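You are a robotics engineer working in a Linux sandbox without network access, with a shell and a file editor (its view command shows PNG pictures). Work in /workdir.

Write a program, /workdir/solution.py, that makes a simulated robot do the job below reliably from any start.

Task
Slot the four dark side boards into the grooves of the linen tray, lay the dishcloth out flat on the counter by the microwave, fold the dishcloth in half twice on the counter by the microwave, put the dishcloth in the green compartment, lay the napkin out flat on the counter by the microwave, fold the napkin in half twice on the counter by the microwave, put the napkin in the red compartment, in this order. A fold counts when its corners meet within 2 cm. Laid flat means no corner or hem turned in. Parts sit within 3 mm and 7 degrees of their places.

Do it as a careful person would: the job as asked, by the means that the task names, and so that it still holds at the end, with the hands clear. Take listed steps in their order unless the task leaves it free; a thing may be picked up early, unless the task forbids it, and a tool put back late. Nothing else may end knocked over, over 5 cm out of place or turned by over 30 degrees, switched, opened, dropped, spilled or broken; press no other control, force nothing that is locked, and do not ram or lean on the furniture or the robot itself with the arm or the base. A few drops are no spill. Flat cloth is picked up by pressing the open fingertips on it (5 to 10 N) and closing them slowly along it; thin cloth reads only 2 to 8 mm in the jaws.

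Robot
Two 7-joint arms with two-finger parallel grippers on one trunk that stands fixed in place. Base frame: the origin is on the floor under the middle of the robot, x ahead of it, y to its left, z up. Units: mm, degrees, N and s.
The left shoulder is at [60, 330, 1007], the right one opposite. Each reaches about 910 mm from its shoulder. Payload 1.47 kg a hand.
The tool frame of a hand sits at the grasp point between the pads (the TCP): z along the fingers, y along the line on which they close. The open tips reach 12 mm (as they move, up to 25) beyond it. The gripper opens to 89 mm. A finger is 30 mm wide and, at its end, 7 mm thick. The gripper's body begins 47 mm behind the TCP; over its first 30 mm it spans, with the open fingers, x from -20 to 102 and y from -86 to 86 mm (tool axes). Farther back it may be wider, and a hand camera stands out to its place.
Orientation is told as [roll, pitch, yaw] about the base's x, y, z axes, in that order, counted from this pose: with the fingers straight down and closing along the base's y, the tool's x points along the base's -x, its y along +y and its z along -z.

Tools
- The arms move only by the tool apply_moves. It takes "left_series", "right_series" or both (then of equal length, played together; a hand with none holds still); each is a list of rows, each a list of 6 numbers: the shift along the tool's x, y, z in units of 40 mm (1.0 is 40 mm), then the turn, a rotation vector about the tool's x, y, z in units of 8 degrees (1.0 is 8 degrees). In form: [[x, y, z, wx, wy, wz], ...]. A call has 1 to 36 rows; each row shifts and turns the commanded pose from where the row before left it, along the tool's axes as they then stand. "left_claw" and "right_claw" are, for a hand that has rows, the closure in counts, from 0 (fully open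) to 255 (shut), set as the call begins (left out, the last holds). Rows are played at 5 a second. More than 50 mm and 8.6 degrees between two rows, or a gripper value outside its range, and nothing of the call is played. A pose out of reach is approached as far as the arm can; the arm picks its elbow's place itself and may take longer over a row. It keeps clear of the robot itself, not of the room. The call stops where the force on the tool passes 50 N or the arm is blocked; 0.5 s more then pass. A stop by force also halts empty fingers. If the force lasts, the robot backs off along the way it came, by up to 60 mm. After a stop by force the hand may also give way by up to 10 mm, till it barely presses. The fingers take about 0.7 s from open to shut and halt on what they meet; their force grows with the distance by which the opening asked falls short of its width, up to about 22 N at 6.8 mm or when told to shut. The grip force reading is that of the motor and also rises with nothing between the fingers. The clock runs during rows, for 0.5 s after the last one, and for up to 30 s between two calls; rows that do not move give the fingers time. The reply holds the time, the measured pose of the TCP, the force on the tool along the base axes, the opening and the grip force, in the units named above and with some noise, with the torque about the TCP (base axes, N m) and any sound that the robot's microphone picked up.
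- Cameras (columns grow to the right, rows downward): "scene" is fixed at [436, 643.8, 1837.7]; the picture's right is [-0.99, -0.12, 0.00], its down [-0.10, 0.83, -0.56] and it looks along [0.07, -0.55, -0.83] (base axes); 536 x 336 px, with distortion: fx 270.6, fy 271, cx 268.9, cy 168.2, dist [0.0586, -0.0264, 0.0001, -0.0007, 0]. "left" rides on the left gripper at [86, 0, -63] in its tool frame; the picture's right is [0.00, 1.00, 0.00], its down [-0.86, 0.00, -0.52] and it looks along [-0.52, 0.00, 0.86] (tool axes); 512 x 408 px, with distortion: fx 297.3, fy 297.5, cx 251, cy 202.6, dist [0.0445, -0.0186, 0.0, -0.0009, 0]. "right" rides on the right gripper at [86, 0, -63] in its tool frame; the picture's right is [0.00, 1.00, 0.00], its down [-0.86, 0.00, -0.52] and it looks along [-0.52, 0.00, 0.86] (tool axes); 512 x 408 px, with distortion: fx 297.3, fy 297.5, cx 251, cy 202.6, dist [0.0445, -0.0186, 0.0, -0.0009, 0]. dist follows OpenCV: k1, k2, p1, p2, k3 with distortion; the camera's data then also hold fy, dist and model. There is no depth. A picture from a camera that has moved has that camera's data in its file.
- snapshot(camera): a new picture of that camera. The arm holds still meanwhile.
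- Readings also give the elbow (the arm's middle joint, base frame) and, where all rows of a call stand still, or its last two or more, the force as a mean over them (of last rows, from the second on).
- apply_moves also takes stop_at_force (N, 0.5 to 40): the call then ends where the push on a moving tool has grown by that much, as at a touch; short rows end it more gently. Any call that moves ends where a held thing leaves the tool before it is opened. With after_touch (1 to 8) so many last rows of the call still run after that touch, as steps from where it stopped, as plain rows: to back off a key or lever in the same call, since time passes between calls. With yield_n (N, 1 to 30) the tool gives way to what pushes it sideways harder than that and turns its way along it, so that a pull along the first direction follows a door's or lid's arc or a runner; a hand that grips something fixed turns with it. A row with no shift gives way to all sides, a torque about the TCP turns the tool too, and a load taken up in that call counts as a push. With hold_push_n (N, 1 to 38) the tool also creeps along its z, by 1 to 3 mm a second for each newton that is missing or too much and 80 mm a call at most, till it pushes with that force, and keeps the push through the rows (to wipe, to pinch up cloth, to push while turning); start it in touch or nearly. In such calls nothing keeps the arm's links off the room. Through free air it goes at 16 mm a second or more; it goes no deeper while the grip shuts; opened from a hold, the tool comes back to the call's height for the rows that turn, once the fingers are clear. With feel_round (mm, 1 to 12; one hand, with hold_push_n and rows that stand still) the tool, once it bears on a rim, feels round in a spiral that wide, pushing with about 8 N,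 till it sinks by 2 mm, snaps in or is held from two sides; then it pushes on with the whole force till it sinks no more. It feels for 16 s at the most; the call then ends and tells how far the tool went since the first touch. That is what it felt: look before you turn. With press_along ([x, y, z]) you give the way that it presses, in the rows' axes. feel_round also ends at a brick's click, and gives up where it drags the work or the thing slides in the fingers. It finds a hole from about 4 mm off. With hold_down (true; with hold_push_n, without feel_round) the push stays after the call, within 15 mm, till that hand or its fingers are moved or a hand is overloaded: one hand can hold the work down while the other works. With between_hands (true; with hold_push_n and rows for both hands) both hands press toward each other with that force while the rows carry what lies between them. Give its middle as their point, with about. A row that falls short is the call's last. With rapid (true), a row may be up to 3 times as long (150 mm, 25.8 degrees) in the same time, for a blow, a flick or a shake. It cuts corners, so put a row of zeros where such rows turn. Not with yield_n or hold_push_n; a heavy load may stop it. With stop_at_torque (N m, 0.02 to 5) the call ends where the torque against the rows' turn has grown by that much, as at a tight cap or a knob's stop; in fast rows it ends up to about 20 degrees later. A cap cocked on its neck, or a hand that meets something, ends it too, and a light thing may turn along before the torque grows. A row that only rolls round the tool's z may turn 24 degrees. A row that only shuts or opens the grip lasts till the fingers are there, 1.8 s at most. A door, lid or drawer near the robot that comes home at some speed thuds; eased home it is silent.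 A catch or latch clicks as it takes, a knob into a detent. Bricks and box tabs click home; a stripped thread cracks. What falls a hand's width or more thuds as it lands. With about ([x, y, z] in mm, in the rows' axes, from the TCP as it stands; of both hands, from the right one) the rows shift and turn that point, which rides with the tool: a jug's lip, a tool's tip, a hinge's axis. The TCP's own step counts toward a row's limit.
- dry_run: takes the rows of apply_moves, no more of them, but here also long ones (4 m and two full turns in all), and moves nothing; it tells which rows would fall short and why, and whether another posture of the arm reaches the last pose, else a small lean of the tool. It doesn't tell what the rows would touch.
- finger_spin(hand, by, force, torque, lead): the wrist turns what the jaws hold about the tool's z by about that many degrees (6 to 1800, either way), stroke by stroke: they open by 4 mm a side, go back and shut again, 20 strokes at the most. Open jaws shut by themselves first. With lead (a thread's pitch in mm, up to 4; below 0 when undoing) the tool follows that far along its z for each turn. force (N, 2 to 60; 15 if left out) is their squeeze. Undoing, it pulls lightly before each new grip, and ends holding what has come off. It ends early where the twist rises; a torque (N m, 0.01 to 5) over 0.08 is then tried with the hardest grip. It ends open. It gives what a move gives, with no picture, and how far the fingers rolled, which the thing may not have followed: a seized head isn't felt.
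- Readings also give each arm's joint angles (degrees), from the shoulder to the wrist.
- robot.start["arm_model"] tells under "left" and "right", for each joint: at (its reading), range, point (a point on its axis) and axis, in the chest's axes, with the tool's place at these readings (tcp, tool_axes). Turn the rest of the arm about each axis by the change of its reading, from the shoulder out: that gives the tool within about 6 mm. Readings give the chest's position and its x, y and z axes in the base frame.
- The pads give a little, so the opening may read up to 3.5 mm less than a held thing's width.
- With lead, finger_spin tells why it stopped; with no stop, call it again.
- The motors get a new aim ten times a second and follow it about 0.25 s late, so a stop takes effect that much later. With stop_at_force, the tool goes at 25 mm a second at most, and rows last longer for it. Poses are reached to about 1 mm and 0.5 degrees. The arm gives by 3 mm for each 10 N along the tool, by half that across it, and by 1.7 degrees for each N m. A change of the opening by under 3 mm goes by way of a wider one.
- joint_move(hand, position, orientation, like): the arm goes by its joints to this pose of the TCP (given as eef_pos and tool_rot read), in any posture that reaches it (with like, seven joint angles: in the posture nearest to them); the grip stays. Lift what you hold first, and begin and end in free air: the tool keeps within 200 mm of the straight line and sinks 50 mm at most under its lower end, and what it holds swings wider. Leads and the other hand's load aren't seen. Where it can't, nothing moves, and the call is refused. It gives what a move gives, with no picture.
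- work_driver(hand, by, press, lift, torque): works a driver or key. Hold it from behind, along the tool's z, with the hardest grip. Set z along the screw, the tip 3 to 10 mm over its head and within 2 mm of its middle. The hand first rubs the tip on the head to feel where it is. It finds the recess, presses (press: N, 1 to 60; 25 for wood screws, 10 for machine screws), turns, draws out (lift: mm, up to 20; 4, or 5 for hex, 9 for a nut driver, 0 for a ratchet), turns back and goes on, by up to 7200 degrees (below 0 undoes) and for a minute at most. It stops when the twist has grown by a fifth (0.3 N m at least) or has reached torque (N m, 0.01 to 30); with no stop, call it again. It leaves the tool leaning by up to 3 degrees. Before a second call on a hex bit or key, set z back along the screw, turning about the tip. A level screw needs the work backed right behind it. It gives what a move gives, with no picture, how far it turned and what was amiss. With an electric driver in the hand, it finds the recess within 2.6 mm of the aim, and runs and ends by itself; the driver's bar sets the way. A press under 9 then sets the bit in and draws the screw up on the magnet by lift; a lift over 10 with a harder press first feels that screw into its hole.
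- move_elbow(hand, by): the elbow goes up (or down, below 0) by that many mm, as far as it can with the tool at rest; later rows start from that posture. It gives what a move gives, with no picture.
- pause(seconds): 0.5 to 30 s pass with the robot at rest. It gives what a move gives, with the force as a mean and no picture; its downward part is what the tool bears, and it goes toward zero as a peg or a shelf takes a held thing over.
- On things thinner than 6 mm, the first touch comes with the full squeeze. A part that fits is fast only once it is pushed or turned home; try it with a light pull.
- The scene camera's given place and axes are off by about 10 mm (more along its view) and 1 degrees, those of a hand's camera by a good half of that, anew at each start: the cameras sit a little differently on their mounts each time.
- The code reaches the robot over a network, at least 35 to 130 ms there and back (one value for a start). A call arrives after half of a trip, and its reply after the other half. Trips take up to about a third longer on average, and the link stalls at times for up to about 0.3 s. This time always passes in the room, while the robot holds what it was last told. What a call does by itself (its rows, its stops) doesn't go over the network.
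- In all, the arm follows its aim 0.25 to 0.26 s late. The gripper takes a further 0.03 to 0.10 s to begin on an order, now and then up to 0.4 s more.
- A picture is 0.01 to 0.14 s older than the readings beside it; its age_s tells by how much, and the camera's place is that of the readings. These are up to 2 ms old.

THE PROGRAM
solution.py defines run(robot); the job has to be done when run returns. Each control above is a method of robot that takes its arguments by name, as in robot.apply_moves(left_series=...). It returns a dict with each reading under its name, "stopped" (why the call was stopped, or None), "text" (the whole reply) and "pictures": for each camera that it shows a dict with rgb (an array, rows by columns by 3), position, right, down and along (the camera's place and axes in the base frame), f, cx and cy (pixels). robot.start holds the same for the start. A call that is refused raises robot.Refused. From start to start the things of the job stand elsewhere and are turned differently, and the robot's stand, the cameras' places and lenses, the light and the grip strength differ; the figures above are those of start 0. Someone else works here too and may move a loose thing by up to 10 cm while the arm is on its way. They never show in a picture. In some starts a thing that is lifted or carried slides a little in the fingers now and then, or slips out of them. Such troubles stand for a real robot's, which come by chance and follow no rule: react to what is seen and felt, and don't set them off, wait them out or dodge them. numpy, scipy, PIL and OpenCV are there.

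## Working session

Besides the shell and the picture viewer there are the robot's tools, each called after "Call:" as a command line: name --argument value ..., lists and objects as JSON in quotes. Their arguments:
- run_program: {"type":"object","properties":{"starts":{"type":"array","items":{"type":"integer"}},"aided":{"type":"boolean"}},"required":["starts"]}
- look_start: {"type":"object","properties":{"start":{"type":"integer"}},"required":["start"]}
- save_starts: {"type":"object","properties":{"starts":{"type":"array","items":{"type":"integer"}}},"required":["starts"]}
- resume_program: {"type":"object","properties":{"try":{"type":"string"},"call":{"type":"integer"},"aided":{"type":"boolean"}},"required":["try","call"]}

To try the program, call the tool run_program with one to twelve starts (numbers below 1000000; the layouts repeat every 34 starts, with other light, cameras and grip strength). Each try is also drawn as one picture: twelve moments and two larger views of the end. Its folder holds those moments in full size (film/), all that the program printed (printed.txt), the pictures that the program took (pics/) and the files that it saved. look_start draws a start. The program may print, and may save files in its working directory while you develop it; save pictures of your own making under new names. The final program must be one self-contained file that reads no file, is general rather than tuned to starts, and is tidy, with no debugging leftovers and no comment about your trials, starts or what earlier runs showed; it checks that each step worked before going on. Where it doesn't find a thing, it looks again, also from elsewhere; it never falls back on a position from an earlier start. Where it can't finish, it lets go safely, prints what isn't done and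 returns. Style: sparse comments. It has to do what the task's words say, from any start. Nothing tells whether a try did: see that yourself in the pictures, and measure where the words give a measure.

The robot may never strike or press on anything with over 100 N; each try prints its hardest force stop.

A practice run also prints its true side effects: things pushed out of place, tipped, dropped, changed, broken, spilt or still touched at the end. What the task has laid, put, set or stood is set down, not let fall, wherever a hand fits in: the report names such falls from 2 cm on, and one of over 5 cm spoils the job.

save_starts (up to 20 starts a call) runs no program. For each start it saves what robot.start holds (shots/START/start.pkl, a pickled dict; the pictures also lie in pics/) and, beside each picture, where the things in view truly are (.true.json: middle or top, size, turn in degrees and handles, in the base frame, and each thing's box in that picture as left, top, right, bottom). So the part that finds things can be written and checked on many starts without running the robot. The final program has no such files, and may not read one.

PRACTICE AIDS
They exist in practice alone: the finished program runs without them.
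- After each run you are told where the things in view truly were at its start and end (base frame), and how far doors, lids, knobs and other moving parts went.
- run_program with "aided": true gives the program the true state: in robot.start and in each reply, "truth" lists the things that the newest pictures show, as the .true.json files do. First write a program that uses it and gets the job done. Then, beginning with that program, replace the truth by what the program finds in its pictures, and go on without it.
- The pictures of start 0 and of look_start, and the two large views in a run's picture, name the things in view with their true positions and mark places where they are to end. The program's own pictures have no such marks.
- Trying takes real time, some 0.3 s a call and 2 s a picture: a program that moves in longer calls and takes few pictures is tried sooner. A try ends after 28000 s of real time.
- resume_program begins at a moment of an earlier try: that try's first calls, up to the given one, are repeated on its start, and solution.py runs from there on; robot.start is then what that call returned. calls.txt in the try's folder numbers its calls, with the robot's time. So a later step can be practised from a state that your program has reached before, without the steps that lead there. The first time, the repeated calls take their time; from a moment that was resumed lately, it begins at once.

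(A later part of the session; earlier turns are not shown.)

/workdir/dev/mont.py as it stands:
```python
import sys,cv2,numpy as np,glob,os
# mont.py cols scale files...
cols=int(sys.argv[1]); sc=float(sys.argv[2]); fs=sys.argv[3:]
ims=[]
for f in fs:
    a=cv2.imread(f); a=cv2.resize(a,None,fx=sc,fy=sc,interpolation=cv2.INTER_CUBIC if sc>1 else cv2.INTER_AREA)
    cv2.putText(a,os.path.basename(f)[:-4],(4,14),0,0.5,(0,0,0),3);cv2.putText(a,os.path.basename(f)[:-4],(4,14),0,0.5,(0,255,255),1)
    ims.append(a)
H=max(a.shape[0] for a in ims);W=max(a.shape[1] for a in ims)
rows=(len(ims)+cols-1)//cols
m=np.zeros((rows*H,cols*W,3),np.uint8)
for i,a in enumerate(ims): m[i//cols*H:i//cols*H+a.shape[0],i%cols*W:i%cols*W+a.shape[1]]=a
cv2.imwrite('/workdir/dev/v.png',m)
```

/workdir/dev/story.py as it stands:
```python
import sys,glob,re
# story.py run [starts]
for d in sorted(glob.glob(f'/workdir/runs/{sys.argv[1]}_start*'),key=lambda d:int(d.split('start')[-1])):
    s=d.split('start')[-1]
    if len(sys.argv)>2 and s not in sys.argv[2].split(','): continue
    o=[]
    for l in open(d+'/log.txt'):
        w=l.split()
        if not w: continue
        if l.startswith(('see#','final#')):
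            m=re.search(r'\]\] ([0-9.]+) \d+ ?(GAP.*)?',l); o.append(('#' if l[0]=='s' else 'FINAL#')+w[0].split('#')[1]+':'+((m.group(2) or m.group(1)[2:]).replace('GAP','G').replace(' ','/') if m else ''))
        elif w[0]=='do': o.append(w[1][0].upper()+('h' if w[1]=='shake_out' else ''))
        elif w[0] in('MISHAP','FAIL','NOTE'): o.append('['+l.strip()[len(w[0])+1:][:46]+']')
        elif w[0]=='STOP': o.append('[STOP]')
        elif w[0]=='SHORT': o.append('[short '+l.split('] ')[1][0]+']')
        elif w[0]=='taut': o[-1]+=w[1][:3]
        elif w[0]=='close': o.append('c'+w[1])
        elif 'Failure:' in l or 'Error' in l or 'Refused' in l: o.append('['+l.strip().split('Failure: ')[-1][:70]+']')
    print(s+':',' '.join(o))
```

Call:
run_program --starts '[102,105,107,111,114,116,118,122,123,129,132,135]' --aided true

```text
start 102: the program ran to its end; ended at 774 s after 505 calls; force stops 0; side effects: none; picture: runs/064_start102/film.png
truly, at the start (base frame, mm): side board middle [509.0, -393.0, 942.0], turned -4.0 degrees; side board middle [506.0, -427.0, 942.0], turned -4.0 degrees; side board middle [504.0, -461.0, 942.0], turned -4.0 degrees; side board middle [501.0, -495.0, 942.0], turned -4.0 degrees; dishcloth middle [631.0, 150.0, 929.0], its own corners [[591.0, 243.0, 929.0], [699.0, 179.0, 911.0], [693.0, 146.0, 920.0], [516.0, 171.0, 911.0]], 26% lying open; counter by the microwave top [630.0, 250.0, 910.0], turned -90.0 degrees; green compartment top [502.0, -242.0, 926.0], turned -90.0 degrees; napkin middle [775.0, 393.0, 933.0], its own corners [[786.0, 369.0, 911.0], [751.0, 288.0, 913.0], [796.0, 324.0, 911.0], [776.0, 477.0, 911.0]], 20% lying open; red compartment top [502.0, -48.0, 926.0], turned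 -90.0 degrees; linen tray middle [505.0, -145.0, 933.0], turned -90.0 degrees
truly, at the end (base frame, mm): side board middle [599.0, -243.0, 942.0], turned 90.0 degrees; side board middle [599.0, -47.0, 942.0], turned 90.0 degrees; side board middle [502.0, 49.0, 942.0], turned 0.0 degrees; side board middle [501.0, -340.0, 942.0], turned 0.0 degrees; dishcloth middle [497.0, -240.0, 930.0], its own corners [[426.0, -179.0, 932.0], [430.0, -179.0, 936.0], [421.0, -176.0, 927.0], [423.0, -179.0, 929.0]], 26% lying open; counter by the microwave top [630.0, 250.0, 910.0], turned -90.0 degrees; green compartment top [502.0, -242.0, 926.0], turned -90.0 degrees; napkin middle [499.0, -45.0, 929.0], its own corners [[422.0, 22.0, 927.0], [438.0, 19.0, 942.0], [433.0, 23.0, 934.0], [422.0, 17.0, 932.0]], 26% lying open; red compartment top [502.0, -48.0, 926.0], turned -90.0 degrees; slotted rack middle [505.0, -445.0, 918.0], turned -94.0 degrees; linen tray middle [505.0, -145.0, 933.0], turned -90.0 degrees; cheddar strip middle [457.0, -572.0, 920.0], turned -2.0 degrees; cheddar strip middle [553.0, -572.0, 920.0], turned 2.0 degrees; bread slice middle [710.0, -113.0, 928.0]; ham strip middle [457.0, -644.0, 921.0], turned -2.0 degrees; ham strip middle [553.0, -644.0, 921.0], turned 2.0 degrees
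truly, parts that move: microwave power dial turns from 0 (shut) to 180 (open) degrees: 180 at the start, 180 to 180 on the way, 180 at the end; microwave timer dial turns from 0 (shut) to 300 (open) degrees: 0 at the start, 0 to 0 on the way, 0 at the end; microwave door turns from 0 (shut) to 100 (open) degrees: 0 at the start, 0 to 0 on the way, 0 at the end; left cabinet drawer slides from 0 (shut) to 475 (open) mm: 0 at the start, 0 to 0 on the way, 0 at the end

start 105: the program ran to its end; ended at 770 s after 489 calls; force stops 0; side effects: none; picture: runs/064_start105/film.png
truly, at the start (base frame, mm): side board middle [530.0, -336.0, 942.0], turned 5.0 degrees; side board middle [533.0, -370.0, 942.0], turned 5.0 degrees; side board middle [536.0, -404.0, 942.0], turned 5.0 degrees; side board middle [539.0, -438.0, 942.0], turned 5.0 degrees; dishcloth middle [681.0, 200.0, 929.0], its own corners [[641.0, 293.0, 929.0], [749.0, 229.0, 911.0], [743.0, 196.0, 920.0], [566.0, 221.0, 911.0]], 26% lying open; counter by the microwave top [680.0, 300.0, 910.0], turned -90.0 degrees; green compartment top [552.0, -192.0, 926.0], turned -90.0 degrees; napkin middle [825.0, 443.0, 933.0], its own corners [[836.0, 419.0, 911.0], [801.0, 338.0, 913.0], [846.0, 374.0, 911.0], [826.0, 527.0, 911.0]], 20% lying open; red compartment top [552.0, 2.0, 926.0], turned -90.0 degrees; linen tray middle [555.0, -95.0, 933.0], turned -90.0 degrees; slotted rack middle [535.0, -387.0, 918.0], turned -85.0 degrees
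truly, at the end (base frame, mm): side board middle [649.0, -194.0, 942.0], turned 90.0 degrees; side board middle [648.0, 2.0, 942.0], turned 90.0 degrees; side board middle [552.0, 97.0, 942.0], turned 0.0 degrees; side board middle [552.0, -291.0, 942.0], turned 0.0 degrees; dishcloth middle [544.0, -191.0, 931.0], its own corners [[468.0, -132.0, 932.0], [475.0, -129.0, 938.0], [476.0, -122.0, 939.0], [475.0, -127.0, 930.0]], 26% lying open; counter by the microwave top [680.0, 300.0, 910.0], turned -90.0 degrees; green compartment top [552.0, -193.0, 926.0], turned -90.0 degrees; napkin middle [548.0, 347.0, 923.0], its own corners [[458.0, 374.0, 911.0], [452.0, 458.0, 912.0], [618.0, 377.0, 914.0], [613.0, 290.0, 911.0]], 31% lying open; red compartment top [552.0, 1.0, 926.0], turned -90.0 degrees; slotted rack middle [535.0, -387.0, 918.0], turned -85.0 degrees; cheddar strip middle [507.0, -522.0, 920.0], turned -2.0 degrees; cheddar strip middle [603.0, -522.0, 920.0], turned 2.0 degrees; ham strip middle [507.0, -594.0, 921.0], turned -2.0 degrees; ham strip middle [603.0, -594.0, 921.0], turned 2.0 degrees; filling tray middle [555.0, -630.0, 914.0], turned -90.0 degrees; tomato slice middle [507.0, -666.0, 921.0], turned -2.0 degrees
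truly, parts that move: microwave power dial turns from 0 (shut) to 180 (open) degrees: 180 at the start, 180 to 180 on the way, 180 at the end; microwave timer dial turns from 0 (shut) to 300 (open) degrees: 0 at the start, 0 to 0 on the way, 0 at the end; microwave door turns from 0 (shut) to 100 (open) degrees: 0 at the start, 0 to 0 on the way, 0 at the end; left cabinet drawer slides from 0 (shut) to 475 (open) mm: 0 at the start, 0 to 0 on the way, 0 at the end; middle cabinet drawer slides from 0 (shut) to 475 (open) mm: 0 at the start, 0 to 0 on the way, 0 at the end

start 107: the program ran to its end; ended at 564 s after 371 calls; force stops 0; side effects: none; picture: runs/064_start107/film.png
truly, at the start (base frame, mm): side board middle [451.0, -331.0, 942.0], turned 4.0 degrees; side board middle [454.0, -365.0, 942.0], turned 4.0 degrees; side board middle [456.0, -399.0, 942.0], turned 4.0 degrees; side board middle [458.0, -432.0, 942.0], turned 4.0 degrees; dishcloth middle [581.0, 200.0, 929.0], its own corners [[541.0, 293.0, 929.0], [648.0, 229.0, 911.0], [643.0, 196.0, 920.0], [466.0, 221.0, 911.0]], 26% lying open; counter by the microwave top [580.0, 300.0, 910.0], turned -90.0 degrees; green compartment top [452.0, -192.0, 926.0], turned -90.0 degrees; napkin middle [725.0, 443.0, 933.0], its own corners [[736.0, 419.0, 911.0], [701.0, 338.0, 913.0], [746.0, 374.0, 911.0], [726.0, 527.0, 911.0]], 20% lying open; red compartment top [452.0, 2.0, 926.0], turned -90.0 degrees; linen tray middle [455.0, -95.0, 933.0], turned -90.0 degrees; slotted rack middle [455.0, -382.0, 918.0], turned -86.0 degrees; bread slice middle [660.0, -63.0, 928.0]; bread slice middle [662.0, -219.0, 928.0]
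truly, at the end (base frame, mm): side board middle [451.0, -331.0, 942.0], turned 4.0 degrees; side board middle [454.0, -365.0, 942.0], turned 4.0 degrees; side board middle [456.0, -399.0, 942.0], turned 4.0 degrees; side board middle [458.0, -432.0, 942.0], turned 4.0 degrees; dishcloth middle [452.0, -193.0, 930.0], its own corners [[379.0, -131.0, 936.0], [383.0, -132.0, 936.0], [385.0, -124.0, 937.0], [380.0, -130.0, 934.0]], 26% lying open; counter by the microwave top [580.0, 300.0, 910.0], turned -90.0 degrees; green compartment top [452.0, -192.0, 926.0], turned -90.0 degrees; napkin middle [443.0, 2.0, 929.0], its own corners [[380.0, 75.0, 936.0], [374.0, 69.0, 930.0], [366.0, 67.0, 929.0], [367.0, 64.0, 928.0]], 27% lying open; red compartment top [452.0, 2.0, 926.0], turned -90.0 degrees; slotted rack middle [455.0, -382.0, 918.0], turned -86.0 degrees; linen tray middle [455.0, -95.0, 933.0], turned -90.0 degrees; cheddar strip middle [503.0, -522.0, 920.0], turned 2.0 degrees; cheddar strip middle [407.0, -522.0, 920.0], turned -2.0 degrees; ham strip middle [503.0, -594.0, 921.0], turned 2.0 degrees; ham strip middle [407.0, -594.0, 921.0], turned -2.0 degrees; bread slice middle [660.0, -63.0, 928.0]
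truly, parts that move: left cabinet drawer slides from 0 (shut) to 475 (open) mm: 0 at the start, 0 to 0 on the way, 0 at the end; microwave door turns from 0 (shut) to 100 (open) degrees: 0 at the start, 0 to 0 on the way, 0 at the end; microwave power dial turns from 0 (shut) to 180 (open) degrees: 180 at the start, 180 to 180 on the way, 180 at the end; microwave timer dial turns from 0 (shut) to 300 (open) degrees: 0 at the start, 0 to 0 on the way, 0 at the end

start 111: the program ran to its end; ended at 730 s after 483 calls; force stops 0; side effects: none; picture: runs/064_start111/film.png
truly, at the start (base frame, mm): side board middle [516.0, -386.0, 942.0], turned 3.0 degrees; side board middle [517.0, -420.0, 942.0], turned 3.0 degrees; side board middle [519.0, -454.0, 942.0], turned 3.0 degrees; side board middle [521.0, -488.0, 942.0], turned 3.0 degrees; dishcloth middle [631.0, 150.0, 929.0], its own corners [[591.0, 243.0, 929.0], [698.0, 179.0, 911.0], [693.0, 146.0, 920.0], [516.0, 171.0, 911.0]], 26% lying open; counter by the microwave top [630.0, 250.0, 910.0], turned -90.0 degrees; green compartment top [502.0, -242.0, 926.0], turned -90.0 degrees; napkin middle [775.0, 393.0, 933.0], its own corners [[786.0, 369.0, 911.0], [751.0, 288.0, 913.0], [796.0, 324.0, 911.0], [776.0, 477.0, 911.0]], 20% lying open; red compartment top [502.0, -48.0, 926.0], turned -90.0 degrees; linen tray middle [505.0, -145.0, 933.0], turned -90.0 degrees
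truly, at the end (base frame, mm): side board middle [598.0, -244.0, 942.0], turned 90.0 degrees; side board middle [598.0, -47.0, 942.0], turned 90.0 degrees; side board middle [501.0, 48.0, 942.0], turned 0.0 degrees; side board middle [502.0, -340.0, 942.0], turned 0.0 degrees; dishcloth middle [497.0, -240.0, 930.0], its own corners [[425.0, -179.0, 938.0], [432.0, -175.0, 937.0], [432.0, -172.0, 939.0], [425.0, -176.0, 936.0]], 27% lying open; counter by the microwave top [630.0, 250.0, 910.0], turned -90.0 degrees; green compartment top [501.0, -243.0, 926.0], turned -90.0 degrees; napkin middle [490.0, -44.0, 929.0], its own corners [[422.0, 24.0, 932.0], [419.0, 22.0, 929.0], [416.0, 24.0, 927.0], [415.0, 21.0, 927.0]], 26% lying open; red compartment top [501.0, -49.0, 926.0], turned -90.0 degrees; slotted rack middle [518.0, -435.0, 918.0], turned -87.0 degrees; linen tray middle [504.0, -146.0, 933.0], turned -90.0 degrees; cheddar strip middle [457.0, -572.0, 920.0], turned -2.0 degrees; cheddar strip middle [553.0, -572.0, 920.0], turned 2.0 degrees; bread slice middle [710.0, -113.0, 928.0]; ham strip middle [457.0, -644.0, 921.0], turned -2.0 degrees; ham strip middle [553.0, -644.0, 921.0], turned 2.0 degrees
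truly, parts that move: microwave power dial turns from 0 (shut) to 180 (open) degrees: 180 at the start, 180 to 180 on the way, 180 at the end; middle cabinet drawer slides from 0 (shut) to 475 (open) mm: 0 at the start, 0 to 0 on the way, 0 at the end; microwave timer dial turns from 0 (shut) to 300 (open) degrees: 0 at the start, 0 to 0 on the way, 0 at the end; left cabinet drawer slides from 0 (shut) to 475 (open) mm: 0 at the start, 0 to 0 on the way, 0 at the end; microwave door turns from 0 (shut) to 100 (open) degrees: 0 at the start, 0 to 0 on the way, 0 at the end; microwave turntable turns from 0 (shut) to 90 (open) degrees: 0 at the start, 0 to 0 on the way, 0 at the end

start 114: the program ran to its end; ended at 786 s after 490 calls; force stops 0; side effects: none; picture: runs/064_start114/film.png
truly, at the start (base frame, mm): side board middle [525.0, -346.0, 942.0], turned 3.0 degrees; side board middle [526.0, -380.0, 942.0], turned 3.0 degrees; side board middle [528.0, -414.0, 942.0], turned 3.0 degrees; side board middle [530.0, -448.0, 942.0], turned 3.0 degrees; dishcloth middle [681.0, 200.0, 929.0], its own corners [[641.0, 293.0, 929.0], [749.0, 229.0, 911.0], [743.0, 196.0, 920.0], [566.0, 221.0, 911.0]], 26% lying open; counter by the microwave top [680.0, 300.0, 910.0], turned -90.0 degrees; green compartment top [552.0, -192.0, 926.0], turned -90.0 degrees; napkin middle [825.0, 443.0, 933.0], its own corners [[836.0, 419.0, 911.0], [801.0, 338.0, 913.0], [846.0, 374.0, 911.0], [826.0, 527.0, 911.0]], 20% lying open; red compartment top [552.0, 2.0, 926.0], turned -90.0 degrees; linen tray middle [555.0, -95.0, 933.0], turned -90.0 degrees
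truly, at the end (base frame, mm): side board middle [648.0, -191.0, 942.0], turned 90.0 degrees; side board middle [646.0, 5.0, 942.0], turned 90.0 degrees; side board middle [548.0, 98.0, 942.0], turned 0.0 degrees; side board middle [552.0, -287.0, 942.0], turned 0.0 degrees; dishcloth middle [549.0, -183.0, 930.0], its own corners [[480.0, -121.0, 941.0], [477.0, -117.0, 927.0], [476.0, -120.0, 928.0], [478.0, -127.0, 940.0]], 27% lying open; counter by the microwave top [680.0, 300.0, 910.0], turned -90.0 degrees; green compartment top [551.0, -189.0, 926.0], turned -90.0 degrees; napkin middle [579.0, 315.0, 911.0], its own corners [[434.0, 462.0, 911.0], [437.0, 171.0, 920.0], [722.0, 172.0, 911.0], [729.0, 459.0, 911.0]], 97% lying open; red compartment top [549.0, 4.0, 926.0], turned -90.0 degrees; slotted rack middle [527.0, -397.0, 918.0], turned -87.0 degrees; cheddar strip middle [507.0, -522.0, 920.0], turned -2.0 degrees; microwave door middle [968.0, 346.0, 1052.0], turned to 0.0 degrees (shut 0.0, open 100.0); cheddar strip middle [603.0, -522.0, 920.0], turned 2.0 degrees; ham strip middle [507.0, -594.0, 921.0], turned -2.0 degrees; ham strip middle [603.0, -594.0, 921.0], turned 2.0 degrees; filling tray middle [555.0, -630.0, 914.0], turned -90.0 degrees
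truly, parts that move: microwave power dial turns from 0 (shut) to 180 (open) degrees: 180 at the start, 180 to 180 on the way, 180 at the end; middle cabinet drawer slides from 0 (shut) to 475 (open) mm: 0 at the start, 0 to 0 on the way, 0 at the end; microwave timer dial turns from 0 (shut) to 300 (open) degrees: 0 at the start, 0 to 0 on the way, 0 at the end; left cabinet drawer slides from 0 (shut) to 475 (open) mm: 0 at the start, 0 to 0 on the way, 0 at the end; microwave door turns from 0 (shut) to 100 (open) degrees: 0 at the start, 0 to 0 on the way, 0 at the end

start 116: the program ran to its end; ended at 761 s after 522 calls; force stops 0; side effects: none; picture: runs/064_start116/film.png
truly, at the start (base frame, mm): side board middle [454.0, -439.0, 942.0], turned 5.0 degrees; side board middle [457.0, -473.0, 942.0], turned 5.0 degrees; side board middle [460.0, -507.0, 942.0], turned 5.0 degrees; side board middle [463.0, -540.0, 942.0], turned 5.0 degrees; dishcloth middle [581.0, 100.0, 929.0], its own corners [[541.0, 193.0, 929.0], [648.0, 129.0, 911.0], [643.0, 96.0, 920.0], [466.0, 121.0, 911.0]], 26% lying open; counter by the microwave top [580.0, 200.0, 910.0], turned -90.0 degrees; green compartment top [452.0, -292.0, 926.0], turned -90.0 degrees; napkin middle [725.0, 343.0, 933.0], its own corners [[736.0, 319.0, 911.0], [701.0, 238.0, 913.0], [746.0, 274.0, 911.0], [726.0, 427.0, 911.0]], 20% lying open; red compartment top [452.0, -98.0, 926.0], turned -90.0 degrees; cheddar strip middle [407.0, -622.0, 920.0], turned -2.0 degrees; ham strip middle [407.0, -694.0, 921.0], turned -2.0 degrees; tomato slice middle [407.0, -766.0, 921.0], turned -2.0 degrees; filling tray middle [455.0, -730.0, 914.0], turned -90.0 degrees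; cheddar strip middle [503.0, -622.0, 920.0], turned 2.0 degrees; ham strip middle [503.0, -694.0, 921.0], turned 2.0 degrees; mozzarella slice middle [407.0, -838.0, 921.0], turned -2.0 degrees
truly, at the end (base frame, mm): side board middle [547.0, -294.0, 942.0], turned 90.0 degrees; side board middle [548.0, -97.0, 942.0], turned 90.0 degrees; side board middle [452.0, -2.0, 942.0], turned 0.0 degrees; side board middle [451.0, -390.0, 942.0], turned 0.0 degrees; dishcloth middle [441.0, -289.0, 930.0], its own corners [[373.0, -221.0, 927.0], [368.0, -225.0, 928.0], [371.0, -223.0, 932.0], [375.0, -222.0, 933.0]], 27% lying open; counter by the microwave top [580.0, 200.0, 910.0], turned -90.0 degrees; green compartment top [450.0, -293.0, 926.0], turned -90.0 degrees; napkin middle [474.0, 216.0, 912.0], its own corners [[328.0, 284.0, 913.0], [327.0, 281.0, 911.0], [620.0, 285.0, 911.0], [616.0, 287.0, 911.0]], 49% lying open; red compartment top [451.0, -99.0, 926.0], turned -90.0 degrees; microwave power dial middle [840.0, 16.0, 1105.0], turned to 180.0 degrees (shut 0.0, open 180.0); microwave timer dial middle [840.0, 16.0, 1008.0], turned to 0.0 degrees (shut 0.0, open 300.0); microwave door middle [868.0, 246.0, 1052.0], turned to 0.0 degrees (shut 0.0, open 100.0); slotted rack middle [458.0, -491.0, 918.0], turned -85.0 degrees; linen tray middle [454.0, -196.0, 933.0], turned -90.0 degrees; bread slice middle [662.0, -319.0, 928.0]; bread slice middle [660.0, -163.0, 928.0]
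truly, parts that move: microwave power dial turns from 0 (shut) to 180 (open) degrees: 180 at the start, 180 to 180 on the way, 180 at the end; microwave door turns from 0 (shut) to 100 (open) degrees: 0 at the start, 0 to 0 on the way, 0 at the end; microwave timer dial turns from 0 (shut) to 300 (open) degrees: 0 at the start, 0 to 0 on the way, 0 at the end; left cabinet drawer slides from 0 (shut) to 475 (open) mm: 0 at the start, 0 to 0 on the way, 0 at the end

start 118: the program ran to its end; ended at 758 s after 495 calls; force stops 0; side effects: none; picture: runs/064_start118/film.png
truly, at the start (base frame, mm): side board middle [497.0, -388.0, 942.0], turned 0.0 degrees; side board middle [497.0, -422.0, 942.0], turned 0.0 degrees; side board middle [497.0, -456.0, 942.0], turned 0.0 degrees; side board middle [496.0, -490.0, 942.0], turned 0.0 degrees; dishcloth middle [631.0, 150.0, 929.0], its own corners [[591.0, 243.0, 929.0], [699.0, 179.0, 911.0], [693.0, 146.0, 920.0], [516.0, 171.0, 911.0]], 26% lying open; counter by the microwave top [630.0, 250.0, 910.0], turned -90.0 degrees; green compartment top [502.0, -242.0, 926.0], turned -90.0 degrees; napkin middle [775.0, 393.0, 933.0], its own corners [[786.0, 369.0, 911.0], [751.0, 288.0, 913.0], [796.0, 324.0, 911.0], [776.0, 477.0, 911.0]], 20% lying open; red compartment top [502.0, -48.0, 926.0], turned -90.0 degrees; linen tray middle [505.0, -145.0, 933.0], turned -90.0 degrees; slotted rack middle [497.0, -439.0, 918.0], turned -90.0 degrees
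truly, at the end (base frame, mm): side board middle [598.0, -245.0, 942.0], turned 90.0 degrees; side board middle [598.0, -49.0, 942.0], turned 90.0 degrees; side board middle [502.0, 47.0, 942.0], turned 0.0 degrees; side board middle [501.0, -341.0, 942.0], turned 0.0 degrees; dishcloth middle [489.0, -238.0, 930.0], its own corners [[425.0, -168.0, 927.0], [421.0, -168.0, 928.0], [421.0, -170.0, 934.0], [426.0, -168.0, 933.0]], 27% lying open; counter by the microwave top [630.0, 250.0, 910.0], turned -90.0 degrees; green compartment top [501.0, -243.0, 926.0], turned -90.0 degrees; napkin middle [495.0, -50.0, 929.0], its own corners [[430.0, 23.0, 932.0], [426.0, 16.0, 930.0], [419.0, 17.0, 927.0], [418.0, 15.0, 927.0]], 27% lying open; red compartment top [501.0, -49.0, 926.0], turned -90.0 degrees; slotted rack middle [496.0, -441.0, 918.0], turned -90.0 degrees; linen tray middle [504.0, -146.0, 933.0], turned -90.0 degrees; cheddar strip middle [457.0, -572.0, 920.0], turned -2.0 degrees; cheddar strip middle [553.0, -572.0, 920.0], turned 2.0 degrees; bread slice middle [710.0, -113.0, 928.0]; ham strip middle [457.0, -644.0, 921.0], turned -2.0 degrees; ham strip middle [553.0, -644.0, 921.0], turned 2.0 degrees
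truly, parts that move: microwave power dial turns from 0 (shut) to 180 (open) degrees: 180 at the start, 180 to 180 on the way, 180 at the end; middle cabinet drawer slides from 0 (shut) to 475 (open) mm: 0 at the start, 0 to 0 on the way, 0 at the end; microwave timer dial turns from 0 (shut) to 300 (open) degrees: 0 at the start, 0 to 0 on the way, 0 at the end; left cabinet drawer slides from 0 (shut) to 475 (open) mm: 0 at the start, 0 to 0 on the way, 0 at the end; microwave door turns from 0 (shut) to 100 (open) degrees: 0 at the start, 0 to 0 on the way, 0 at the end

start 122: the program ran to its end; ended at 690 s after 468 calls; force stops 0; side effects: none; picture: runs/064_start122/film.png
truly, at the start (base frame, mm): side board middle [547.0, -336.0, 942.0], turned 4.0 degrees; side board middle [550.0, -370.0, 942.0], turned 4.0 degrees; side board middle [552.0, -404.0, 942.0], turned 4.0 degrees; side board middle [554.0, -438.0, 942.0], turned 4.0 degrees; dishcloth middle [681.0, 200.0, 929.0], its own corners [[641.0, 293.0, 929.0], [749.0, 229.0, 911.0], [743.0, 196.0, 920.0], [566.0, 221.0, 911.0]], 26% lying open; counter by the microwave top [680.0, 300.0, 910.0], turned -90.0 degrees; green compartment top [552.0, -192.0, 926.0], turned -90.0 degrees; napkin middle [825.0, 443.0, 933.0], its own corners [[836.0, 419.0, 911.0], [801.0, 338.0, 913.0], [846.0, 374.0, 911.0], [826.0, 527.0, 911.0]], 20% lying open; red compartment top [552.0, 2.0, 926.0], turned -90.0 degrees; ham strip middle [507.0, -594.0, 921.0], turned -2.0 degrees; tomato slice middle [507.0, -666.0, 921.0], turned -2.0 degrees; cheddar strip middle [507.0, -522.0, 920.0], turned -2.0 degrees; mozzarella slice middle [507.0, -738.0, 921.0], turned -2.0 degrees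; filling tray middle [555.0, -630.0, 914.0], turned -90.0 degrees; ham strip middle [603.0, -594.0, 921.0], turned 2.0 degrees; tomato slice middle [603.0, -666.0, 921.0], turned 2.0 degrees
truly, at the end (base frame, mm): side board middle [647.0, -196.0, 942.0], turned 90.0 degrees; side board middle [648.0, 1.0, 942.0], turned 90.0 degrees; side board middle [553.0, 97.0, 942.0], turned 0.0 degrees; side board middle [551.0, -291.0, 942.0], turned 0.0 degrees; dishcloth middle [546.0, -195.0, 930.0], its own corners [[476.0, -129.0, 936.0], [478.0, -130.0, 937.0], [480.0, -126.0, 939.0], [479.0, -129.0, 932.0]], 27% lying open; counter by the microwave top [680.0, 300.0, 910.0], turned -90.0 degrees; green compartment top [550.0, -194.0, 926.0], turned -90.0 degrees; napkin middle [547.0, 0.0, 930.0], its own corners [[474.0, 66.0, 927.0], [478.0, 67.0, 941.0], [480.0, 70.0, 933.0], [471.0, 60.0, 927.0]], 26% lying open; red compartment top [552.0, 0.0, 926.0], turned -90.0 degrees; slotted rack middle [551.0, -389.0, 918.0], turned -86.0 degrees; linen tray middle [554.0, -97.0, 933.0], turned -90.0 degrees; cheddar strip middle [507.0, -522.0, 920.0], turned -2.0 degrees; cheddar strip middle [603.0, -522.0, 920.0], turned 2.0 degrees; ham strip middle [507.0, -594.0, 921.0], turned -2.0 degrees; bread slice middle [760.0, -63.0, 928.0]; ham strip middle [603.0, -594.0, 921.0], turned 2.0 degrees
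truly, parts that move: microwave power dial turns from 0 (shut) to 180 (open) degrees: 180 at the start, 180 to 180 on the way, 180 at the end; microwave timer dial turns from 0 (shut) to 300 (open) degrees: 0 at the start, 0 to 0 on the way, 0 at the end; microwave door turns from 0 (shut) to 100 (open) degrees: 0 at the start, 0 to 0 on the way, 0 at the end; left cabinet drawer slides from 0 (shut) to 475 (open) mm: 0 at the start, 0 to 0 on the way, 0 at the end

start 123: the program ran to its end; ended at 678 s after 427 calls; force stops 0; side effects: none; picture: runs/064_start123/film.png
truly, at the start (base frame, mm): side board middle [505.0, -385.0, 942.0], turned 2.0 degrees; side board middle [507.0, -419.0, 942.0], turned 2.0 degrees; side board middle [508.0, -453.0, 942.0], turned 2.0 degrees; side board middle [510.0, -487.0, 942.0], turned 2.0 degrees; dishcloth middle [631.0, 150.0, 929.0], its own corners [[591.0, 243.0, 929.0], [699.0, 179.0, 911.0], [693.0, 146.0, 920.0], [516.0, 171.0, 911.0]], 26% lying open; counter by the microwave top [630.0, 250.0, 910.0], turned -90.0 degrees; green compartment top [502.0, -242.0, 926.0], turned -90.0 degrees; napkin middle [775.0, 393.0, 933.0], its own corners [[786.0, 369.0, 911.0], [751.0, 288.0, 913.0], [796.0, 324.0, 911.0], [776.0, 477.0, 911.0]], 20% lying open; red compartment top [502.0, -48.0, 926.0], turned -90.0 degrees; linen tray middle [505.0, -145.0, 933.0], turned -90.0 degrees; slotted rack middle [507.0, -436.0, 918.0], turned -88.0 degrees
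truly, at the end (base frame, mm): side board middle [597.0, -242.0, 942.0], turned 90.0 degrees; side board middle [597.0, -47.0, 942.0], turned 90.0 degrees; side board middle [501.0, 49.0, 942.0], turned 0.0 degrees; side board middle [501.0, -339.0, 942.0], turned 0.0 degrees; dishcloth middle [497.0, -239.0, 930.0], its own corners [[428.0, -175.0, 934.0], [435.0, -174.0, 935.0], [422.0, -174.0, 927.0], [423.0, -178.0, 929.0]], 27% lying open; counter by the microwave top [630.0, 250.0, 910.0], turned -90.0 degrees; green compartment top [501.0, -242.0, 926.0], turned -90.0 degrees; napkin middle [495.0, -47.0, 929.0], its own corners [[426.0, 24.0, 932.0], [424.0, 22.0, 928.0], [418.0, 17.0, 928.0], [418.0, 16.0, 927.0]], 27% lying open; red compartment top [501.0, -48.0, 926.0], turned -90.0 degrees; slotted rack middle [507.0, -435.0, 918.0], turned -88.0 degrees; linen tray middle [504.0, -145.0, 933.0], turned -90.0 degrees; cheddar strip middle [457.0, -572.0, 920.0], turned -2.0 degrees; cheddar strip middle [553.0, -572.0, 920.0], turned 2.0 degrees; bread slice middle [710.0, -113.0, 928.0]; ham strip middle [457.0, -644.0, 921.0], turned -2.0 degrees; ham strip middle [553.0, -644.0, 921.0], turned 2.0 degrees
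truly, parts that move: microwave power dial turns from 0 (shut) to 180 (open) degrees: 180 at the start, 180 to 180 on the way, 180 at the end; middle cabinet drawer slides from 0 (shut) to 475 (open) mm: 0 at the start, 0 to 0 on the way, 0 at the end; microwave timer dial turns from 0 (shut) to 300 (open) degrees: 0 at the start, 0 to 0 on the way, 0 at the end; left cabinet drawer slides from 0 (shut) to 475 (open) mm: 0 at the start, 0 to 0 on the way, 0 at the end; microwave door turns from 0 (shut) to 100 (open) degrees: 0 at the start, 0 to 0 on the way, 0 at the end; microwave turntable turns from 0 (shut) to 90 (open) degrees: 0 at the start, 0 to 0 on the way, 0 at the end

start 129: the program ran to its end; ended at 765 s after 470 calls; force stops 0; side effects: none; picture: runs/064_start129/film.png
truly, at the start (base frame, mm): side board middle [518.0, -389.0, 942.0], turned -1.0 degrees; side board middle [518.0, -423.0, 942.0], turned -1.0 degrees; side board middle [517.0, -457.0, 942.0], turned -1.0 degrees; side board middle [517.0, -491.0, 942.0], turned -1.0 degrees; dishcloth middle [631.0, 150.0, 929.0], its own corners [[591.0, 243.0, 929.0], [699.0, 179.0, 911.0], [693.0, 146.0, 920.0], [516.0, 171.0, 911.0]], 26% lying open; counter by the microwave top [630.0, 250.0, 910.0], turned -90.0 degrees; green compartment top [502.0, -242.0, 926.0], turned -90.0 degrees; napkin middle [775.0, 393.0, 933.0], its own corners [[786.0, 369.0, 911.0], [751.0, 288.0, 913.0], [796.0, 324.0, 911.0], [776.0, 477.0, 911.0]], 20% lying open; red compartment top [502.0, -48.0, 926.0], turned -90.0 degrees; linen tray middle [505.0, -145.0, 933.0], turned -90.0 degrees; slotted rack middle [518.0, -440.0, 918.0], turned -91.0 degrees
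truly, at the end (base frame, mm): side board middle [599.0, -243.0, 942.0], turned 90.0 degrees; side board middle [599.0, -48.0, 942.0], turned 90.0 degrees; side board middle [502.0, 49.0, 942.0], turned 0.0 degrees; side board middle [503.0, -339.0, 942.0], turned 0.0 degrees; dishcloth middle [491.0, -236.0, 930.0], its own corners [[419.0, -175.0, 939.0], [423.0, -172.0, 927.0], [421.0, -175.0, 928.0], [416.0, -176.0, 939.0]], 26% lying open; counter by the microwave top [630.0, 250.0, 910.0], turned -90.0 degrees; green compartment top [502.0, -242.0, 926.0], turned -90.0 degrees; napkin middle [526.0, 223.0, 912.0], its own corners [[376.0, 292.0, 912.0], [380.0, 288.0, 911.0], [675.0, 286.0, 915.0], [668.0, 296.0, 912.0]], 49% lying open; red compartment top [502.0, -48.0, 926.0], turned -90.0 degrees; microwave power dial middle [890.0, 66.0, 1105.0], turned to 180.0 degrees (shut 0.0, open 180.0); microwave timer dial middle [890.0, 66.0, 1008.0], turned to 0.0 degrees (shut 0.0, open 300.0); microwave door middle [918.0, 296.0, 1052.0], turned to 0.0 degrees (shut 0.0, open 100.0); slotted rack middle [518.0, -436.0, 918.0], turned -91.0 degrees; cheddar strip middle [457.0, -572.0, 920.0], turned -2.0 degrees; bread slice middle [710.0, -113.0, 928.0]; cheddar strip middle [553.0, -572.0, 920.0], turned 2.0 degrees
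truly, parts that move: microwave power dial turns from 0 (shut) to 180 (open) degrees: 180 at the start, 180 to 180 on the way, 180 at the end; middle cabinet drawer slides from 0 (shut) to 475 (open) mm: 0 at the start, 0 to 0 on the way, 0 at the end; microwave timer dial turns from 0 (shut) to 300 (open) degrees: 0 at the start, 0 to 0 on the way, 0 at the end; left cabinet drawer slides from 0 (shut) to 475 (open) mm: 0 at the start, 0 to 0 on the way, 0 at the end; microwave door turns from 0 (shut) to 100 (open) degrees: 0 at the start, 0 to 0 on the way, 0 at the end

start 132: the program ran to its end; ended at 690 s after 441 calls; force stops 0; side effects: none; picture: runs/064_start132/film.png
truly, at the start (base frame, mm): side board middle [452.0, -337.0, 942.0], turned 0.0 degrees; side board middle [452.0, -371.0, 942.0], turned 0.0 degrees; side board middle [452.0, -405.0, 942.0], turned 0.0 degrees; side board middle [452.0, -439.0, 942.0], turned 0.0 degrees; dishcloth middle [581.0, 200.0, 929.0], its own corners [[541.0, 293.0, 929.0], [649.0, 229.0, 911.0], [643.0, 196.0, 920.0], [466.0, 221.0, 911.0]], 26% lying open; counter by the microwave top [580.0, 300.0, 910.0], turned -90.0 degrees; green compartment top [452.0, -192.0, 926.0], turned -90.0 degrees; napkin middle [725.0, 443.0, 933.0], its own corners [[736.0, 419.0, 911.0], [701.0, 338.0, 913.0], [746.0, 374.0, 911.0], [726.0, 527.0, 911.0]], 20% lying open; red compartment top [452.0, 2.0, 926.0], turned -90.0 degrees; linen tray middle [455.0, -95.0, 933.0], turned -90.0 degrees; slotted rack middle [452.0, -388.0, 918.0], turned -90.0 degrees; bread slice middle [660.0, -63.0, 928.0]; bread slice middle [662.0, -219.0, 928.0]; plastic board middle [720.0, -140.0, 915.0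], turned -90.0 degrees
truly, at the end (base frame, mm): side board middle [549.0, -195.0, 942.0], turned 90.0 degrees; side board middle [549.0, 2.0, 942.0], turned 90.0 degrees; side board middle [453.0, 97.0, 942.0], turned 0.0 degrees; side board middle [452.0, -290.0, 942.0], turned 0.0 degrees; dishcloth middle [449.0, -193.0, 930.0], its own corners [[374.0, -136.0, 930.0], [381.0, -129.0, 938.0], [382.0, -127.0, 940.0], [375.0, -131.0, 929.0]], 27% lying open; counter by the microwave top [580.0, 300.0, 910.0], turned -90.0 degrees; green compartment top [452.0, -193.0, 926.0], turned -90.0 degrees; napkin middle [444.0, 1.0, 929.0], its own corners [[378.0, 72.0, 932.0], [378.0, 70.0, 928.0], [369.0, 68.0, 928.0], [368.0, 69.0, 927.0]], 27% lying open; red compartment top [452.0, 1.0, 926.0], turned -90.0 degrees; slotted rack middle [452.0, -389.0, 918.0], turned -90.0 degrees; linen tray middle [455.0, -96.0, 933.0], turned -90.0 degrees; cheddar strip middle [503.0, -522.0, 920.0], turned 2.0 degrees; cheddar strip middle [407.0, -522.0, 920.0], turned -2.0 degrees; ham strip middle [503.0, -594.0, 921.0], turned 2.0 degrees; ham strip middle [407.0, -594.0, 921.0], turned -2.0 degrees; bread slice middle [660.0, -63.0, 928.0]
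truly, parts that move: microwave door turns from 0 (shut) to 100 (open) degrees: 0 at the start, 0 to 0 on the way, 0 at the end; left cabinet drawer slides from 0 (shut) to 475 (open) mm: 0 at the start, 0 to 0 on the way, 0 at the end; microwave timer dial turns from 0 (shut) to 300 (open) degrees: 0 at the start, 0 to 0 on the way, 0 at the end; microwave power dial turns from 0 (shut) to 180 (open) degrees: 180 at the start, 180 to 180 on the way, 180 at the end; middle cabinet drawer slides from 0 (shut) to 475 (open) mm: 0 at the start, 0 to 0 on the way, 0 at the end

start 135: the program ran to its end; ended at 718 s after 463 calls; force stops 0; side effects: none; picture: runs/064_start135/film.png
truly, at the start (base frame, mm): side board middle [516.0, -280.0, 942.0], turned 2.0 degrees; side board middle [517.0, -314.0, 942.0], turned 2.0 degrees; side board middle [518.0, -348.0, 942.0], turned 2.0 degrees; side board middle [520.0, -382.0, 942.0], turned 2.0 degrees; dishcloth middle [631.0, 250.0, 929.0], its own corners [[591.0, 343.0, 929.0], [699.0, 279.0, 911.0], [693.0, 246.0, 920.0], [516.0, 271.0, 911.0]], 26% lying open; counter by the microwave top [630.0, 350.0, 910.0], turned -90.0 degrees; green compartment top [502.0, -142.0, 926.0], turned -90.0 degrees; napkin middle [775.0, 493.0, 933.0], its own corners [[786.0, 469.0, 911.0], [751.0, 388.0, 913.0], [796.0, 424.0, 911.0], [776.0, 577.0, 911.0]], 20% lying open; red compartment top [502.0, 52.0, 926.0], turned -90.0 degrees; linen tray middle [505.0, -45.0, 933.0], turned -90.0 degrees; slotted rack middle [518.0, -331.0, 918.0], turned -88.0 degrees; bread slice middle [712.0, -169.0, 928.0]
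truly, at the end (base frame, mm): side board middle [599.0, 53.0, 942.0], turned 90.0 degrees; side board middle [599.0, -144.0, 942.0], turned 90.0 degrees; side board middle [503.0, 148.0, 942.0], turned 0.0 degrees; side board middle [503.0, -239.0, 942.0], turned 0.0 degrees; dishcloth middle [493.0, -145.0, 931.0], its own corners [[416.0, -87.0, 931.0], [430.0, -74.0, 935.0], [428.0, -74.0, 938.0], [426.0, -79.0, 931.0]], 27% lying open; counter by the microwave top [630.0, 350.0, 910.0], turned -90.0 degrees; green compartment top [502.0, -143.0, 926.0], turned -90.0 degrees; napkin middle [494.0, 55.0, 929.0], its own corners [[424.0, 125.0, 930.0], [422.0, 123.0, 928.0], [418.0, 119.0, 927.0], [422.0, 119.0, 927.0]], 27% lying open; red compartment top [502.0, 51.0, 926.0], turned -90.0 degrees; cheddar strip middle [457.0, -472.0, 920.0], turned -2.0 degrees; slotted rack middle [518.0, -330.0, 918.0], turned -88.0 degrees; linen tray middle [505.0, -46.0, 933.0], turned -90.0 degrees; cheddar strip middle [553.0, -472.0, 920.0], turned 2.0 degrees; ham strip middle [457.0, -544.0, 921.0], turned -2.0 degrees; ham strip middle [553.0, -544.0, 921.0], turned 2.0 degrees; filling tray middle [505.0, -580.0, 914.0], turned -90.0 degrees
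truly, parts that move: left cabinet drawer slides from 0 (shut) to 475 (open) mm: 0 at the start, 0 to 0 on the way, 0 at the end; microwave power dial turns from 0 (shut) to 180 (open) degrees: 180 at the start, 180 to 180 on the way, 180 at the end; microwave door turns from 0 (shut) to 100 (open) degrees: 0 at the start, 0 to 0 on the way, 0 at the end; middle cabinet drawer slides from 0 (shut) to 475 (open) mm: 0 at the start, 0 to 0 on the way, 0 at the end; microwave timer dial turns from 0 (shut) to 300 (open) degrees: 0 at the start, 0 to 0 on the way, 0 at the end
```

```bash
cd /workdir; python3 dev/story.py 064; for d in runs/064_start*; do echo $d $(grep -h 'BOARDS' $d/log.txt | awk '{print $4,$6}') $(grep -h '^final' $d/log.txt | awk '{print $3}') $(awk '/BOARDS/{exit} /closeup/{printf "c"} /regripped/{printf "R"} /pressed/{printf "P "} /MISHAP/{printf "!"}' $d/log.txt); done
```

```text
102: #1:26 D #2:59 S [flips -1 1]291 #3:86 I I I I #4:97 I I #5:99 #6:G2/8/13 #7:G2/7/7 [0] #9:G4/11 [0] [in 0.95 79] FINAL#10:G4/13 #11:20 D #12:28 D #13:39 S295 #14:95 I I I #15:76 S293 #16:96 I I #17:98 I I #18:98 #19:G2/7/12 #20:G2/5/13 [0] #22:G4/18 [0] [in 0.94 80] FINAL#23:G4/22
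105: #1:26 D #2:59 S D #3:70 S250 #4:89 I I #5:93 I I #6:96 #7:G2/10/15 #8:G2/8/9 [0] #10:G4/9 [0] [in 0.94 80] FINAL#11:G4/14 #12:20 D [the pinch came up empty] #13:21 D [the pinch came up empty] #14:22 D #15:24 D #16:23 Sh [STOP] [stopped in row 4 (left hand): the held thing l] #17:23 Sh #18:28 D #19:30 S233 #20:31 D #21:38 D #22:39 D #23:36 S [STOP] [stopped in row 3 (right hand): the held thing ] #24:38 S304 #25:31 Sh #26:27 D [time]
107: [boards no standing side board was found] #1:26 D #2:70 S297 #3:96 I I #4:99 I I #5:00 #6:G2/7/9 #7:G2/5/8 [0] #9:G4/9 [0] [in 0.96 75] FINAL#10:G4/9 #11:20 D #12:27 D #13:30 S292 #14:94 I I #15:97 I I #16:97 #17:G2/8/9 #18:G2/9/10 [0] #20:G4/14 [0] [in 0.94 87] FINAL#21:G4/18
111: #1:26 D #2:59 S [flips -1 1]288 #3:89 I I #4:94 I I #5:96 S306 #6:99 I I #7:00 I I #8:00 #9:G2/8/10 #10:G2/4/5 [0] #12:G4/9 [0] [in 0.96 76] FINAL#13:G4/9 #14:20 D #15:27 S307 #16:96 I I #17:98 I I #18:98 #19:G2/4/6 #20:G2/1/4 [0] #22:G4/6 [0] [in 0.95 85] FINAL#23:G4/9
114: #1:26 D #2:59 S S [short r] [STOP] [short r] [STOP] [short r] [the pinch came up empty] [short r] [short r] [STOP] [short l] [short r] [STOP] #3:60 S [short l] [short r] [STOP] [the left hand fell short] [short r] [short r] [STOP] #4:60 S310 #5:62 S310 #6:57 Sh #7:31 D #8:33 S244 #9:66 S271 #10:80 S300 #11:97 I [STOP] I #12:00 I I #13:98 #14:G2/6/7 #15:G2/1/7 [0] #17:G4/16 [0] [in 0.95 79] FINAL#18:G4/16 #19:20 D [the pinch came up empty] #20:20 D [the pinch came up empty] #21:22 D #22:29 S311 #23:94 I I #24:98 I I [time]
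116: #1:26 D #2:59 S296 #3:86 I I #4:87 I I #5:87 S230 #6:86 I I I [STOP] [short r] #7:89 I I I #8:90 I #9:90 S301 #10:99 I I #11:00 I I #12:00 #13:G2/2/12 #14:G2/2/7 [0] #16:G4/8 [0] [in 0.96 83] FINAL#17:G4/9 #18:20 D #19:27 D #20:31 S289 #21:93 I I #22:96 I I #23:97 #24:G2/4/6 [time]
118: #1:26 D #2:59 S289 #3:80 S221 #4:83 S294 #5:00 I I #6:00 I I #7:00 #8:G2/9/10 #9:G2/4/8 [STOP] [stopped in row 1 (right hand): the held thing ] #10:G2/6/7 #11:G2/3/7 [0] #13:G4/9 [0] [in 0.96 86] FINAL#14:G4/8 #15:20 D #16:29 S287 #17:93 I [STOP] I #18:97 I I #19:97 #20:G2/4/6 #21:G2/2/6 [0] #23:G4/11 [0] [in 0.95 82] FINAL#24:G4/15
122: #1:26 D #2:70 S D #3:78 S310 #4:99 I I #5:99 I I [STOP] #6:00 #7:G2/5/10 #8:G2/3/6 [0] #10:G4/7 [0] [in 0.95 75] FINAL#11:G4/7 #12:20 D [the pinch came up empty] #13:21 D #14:28 S322 #15:97 I I I #16:98 I I #17:98 #18:G2/8/11 #19:G2/5/8 [0] #21:G4/13 [0] [in 0.91 79] FINAL#22:G4/17
123: #1:26 D #2:64 S294 #3:94 I I #4:96 I I #5:96 #6:G2/9/14 #7:G2/6/11 [0] #9:G4/13 [0] [in 0.95 78] FINAL#10:G4/15 #11:20 D #12:28 S306 #13:96 I I #14:98 I I #15:98 #16:G2/3/6 #17:G2/2/3 [0] #19:G4/9 [0] [in 0.95 83] FINAL#20:G4/12
129: [offset None] #1:26 D #2:59 S [flips -1 1]276 #3:74 S254 #4:84 S217 #5:73 S300 #6:97 I I #7:99 I I #8:99 #9:G2/10/10 #10:G2/5/8 [24] #12:G4/15 [1003] [a layer was missed] #13:G4/20 #14:G4/15 [0] [in 0.94 81] FINAL#15:G4/14 #16:20 D #17:28 S221 #18:72 S293 #19:97 I I I #20:98 I I #21:99 [time]
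132: #1:26 D #2:69 D #3:78 S302 #4:97 I I #5:99 I I #6:00 #7:G2/5/10 #8:G2/3/3 [0] #10:G4/9 [0] [in 0.94 78] FINAL#11:G4/15 #12:20 D #13:28 S271 #14:92 I I #15:97 I I #16:97 #17:G2/6/8 #18:G2/3/5 [0] #20:G4/9 [0] [in 0.95 84] FINAL#21:G4/11
135: #1:26 D #2:71 S302 #3:97 I I #4:00 I I #5:00 #6:G2/7/12 #7:G2/6/8 [0] #9:G4/16 [0] [in 0.93 83] FINAL#10:G4/19 #11:20 D #12:28 S201 #13:74 S313 #14:97 I I #15:98 I I #16:98 #17:G2/8/13 #18:G2/2/11 [0] #20:G4/8 [0] [in 0.95 82] FINAL#21:G4/9
runs/064_start102 151.80 251 432.10 774.30 cP cP cP cP
runs/064_start105 147.20 245 430.80 cP cP cP cP
runs/064_start107 49.50 86 293.30 563.80
runs/064_start111 138.10 213 470.30 730.10 cP cP cP cP
runs/064_start114 150.30 225 627.00 cP cP cP cP
runs/064_start116 142.30 227 587.30 cP cP cP cP
runs/064_start118 146.90 242 504.30 757.90 cP cP cP cP
runs/064_start122 138.60 210 407.90 690.20 cP cP cP cP
runs/064_start123 149.80 242 408.80 677.70 cP cP cP cP
runs/064_start129 155.20 240 573.00 cP cP cP cP
runs/064_start132 147.60 247 420.40 690.00 cP cP cP cP
runs/064_start135 163.10 257 416.20 717.50 cccP cP cP cP
```

```bash
cd /workdir && cat parts/c_boardsee.py; head -8 runs/064_start107/log.txt | cut -c1-200; head -12 runs/064_start135/log.txt | cut -c1-120; P=runs/064_start107/pics; python3 dev/mont.py 3 0.9 $(ls $P/*right.png | sed -n '8p;9p') $(ls runs/064_start135/pics/*right.png | sed -n '10p')
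```

```text
def level_grid(centre, yaw, along, across):
    """Level places, rows running along the heading yaw and columns to its left."""
    return centre + along[:, None, None] * heading(yaw) + across[None, :, None] * heading(yaw + 90)


def dark_wood(view):
    red, blue = view.tints()
    return (red > 0.25) & (red < 0.85) & (red + 0.55 * blue > 0.12) & (blue < -0.08)


def standing_boards(views, centre, z):
    """Top edges of boards: narrow brown stripes that all the views put at the same place at height z."""
    span = np.arange(-260.0, 260.0)
    tops = [(view, view.rgb[..., 0] * dark_wood(view).astype(np.float32)) for view in views]
    shade = np.min([view.sample(top, level_grid(centre, 0, span, span), z) for view, top in tops], axis=0)
    hits = []
    for yaw in np.arange(-90, 90, 1.0):
        taps = (level_grid(-span[0], yaw, span, span)[..., ::-1]).astype(np.float32)
        turned = cv2.blur(cv2.remap(shade, taps, None, cv2.INTER_LINEAR), (3, 1))
        flank = np.maximum(np.roll(turned, 6, 1), np.roll(turned, -6, 1))
        score = cv2.blur(np.clip((turned - flank) / (0.4 * turned + 12), 0, 1), (5, int(BOARD_LENGTH) - 1))
        peaks = np.argwhere((score > 0.45) & (score == cv2.dilate(score, np.ones((61, 15)))))
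        hits += [(score[i, j], centre + span[i] * heading(yaw) + span[j] * heading(yaw + 90), yaw) for i, j in peaks]
    boards = []
    for score, middle, yaw in sorted(hits, key=lambda hit: -hit[0]):
        if all(abs((middle - other) @ heading(turn + 90)) > 10 or np.linalg.norm(middle - other) > 120
               for other, turn in boards):
            boards.append((middle, yaw))
            log("  board", float(score), middle, yaw)  #D
    return boards


def board_close_up(view, middle, yaw, z):
    """Refine a top edge's middle from the half that lies under the camera; None if it isn't there."""
    across, light = np.arange(-12, 12.1, 0.25), np.log(view.rgb.astype(np.float32) + 20)
    half = int(BOARD_THICK / 2 / 0.25)
    stations, offsets = np.array([35.0, 53.0, 71.0]), []
    brown = dark_wood(view).astype(np.float32)
    for station in stations:
        grid = level_grid(middle, yaw, station + np.arange(-9, 9, 0.5), across)
        slope = ndimage.gaussian_filter1d(view.sample(light, grid, z).mean(0), 1.5, axis=0, order=1)
        edge = np.sqrt(np.linalg.norm(slope, axis=1))
        share = ndimage.uniform_filter1d(view.sample(brown, grid, z).mean(0), 2 * half - 6)
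        offsets.append(across[np.argmax(np.roll(edge, half) * np.roll(edge, -half) * share * (np.abs(across) < 9))])
    middle = middle + np.median(offsets) * heading(yaw + 90)
    spine = view.sample(brown, level_grid(middle, yaw, np.arange(30.0, 65.0), np.zeros(1)), z)
    if np.diff(np.sort(offsets)).min() > 1 or spine.mean() < 0.8:
        return None
    along = np.arange(-30, 25, 0.25)
    strip = view.sample(light, level_grid(middle, yaw, BOARD_LENGTH / 2 + along, np.arange(-1.5, 1.6, 0.5)), z)
    strip = ndimage.gaussian_filter1d(strip.mean(1), 1.5, axis=0)
    tint = strip[:, [0, 2]] - strip[:, [1]]
    beyond = np.linalg.norm(tint - np.median(tint[:40], axis=0), axis=1) > 0.13
    change = np.argmax(ndimage.binary_opening(beyond, np.ones(4)))
    if change < 20:
        return None
    edge = np.linalg.norm(np.gradient(strip, axis=0), axis=1)
    return middle + along[change - 8 + np.argmax(edge[change - 8:change + 3])] * heading(yaw)
calib left 12 [452.6, -94.9] 928.50 0.08 [-6.4, 1.3, -3.2, -0.2, 1.2, -0.0] 0.38
calib right 12 [453.9, -96.2] 927.37 -0.09 [1.6, 5.3, 3.7, 0.2, -0.1, 0.7] 0.25
FAIL boards no standing side board was found
BOARDS r t 49.50 rt 86 [529.7, -286.5, 1262.7, -180.1, 25.1, 10.1] F [0.5, -1.1, -0.3] w 25.80 0.00 q [40, -17, -30, 93, -3, 76, 9]
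untwisted [34, -13, -36, 93, -8, 98, -1] r t 52.40 rt 89 [460.6, -389.4, 1178.5, -180.0, 0.2, 0.2] F [0.1, 0.1, -0.6] w 88.20 0.10 q [-8, -10, 0, 93, 0, 97, -9]
  edge 0.80 [307.6, 324.0] -0.09
  edge 0.81 [307.9, 548.0] -90.09
see#1 t 54.50 18489 [[541, 293, 929], [648, 229, 911], [643, 196, 920], [466, 221, 911]] 0.26 985 
calib left 12 [504.1, -44.7] 926.36 -0.05 [5.0, 4.3, -9.0, -0.1, -0.2, 0.4] 0.23
calib right 12 [503.2, -45.0] 926.05 0.04 [-2.6, -7.1, 15.2, -0.5, 0.3, 0.1] 0.20
  board 0.94 [519.0, -381.5] 2.00
  board 0.94 [516.9, -347.5] 2.00
  board 0.93 [516.3, -314.3] 3.00
  board 0.90 [514.6, -281.3] 3.00
  board 0.55 [616.4, -185.0] -90.00
  board 0.46 [631.9, -193.7] -86.00
closeup None
  board 0.95 [519.0, -381.5] 2.00
  board 0.95 [515.7, -314.6] 2.00
  board 0.93 [516.9, -347.5] 2.00
```

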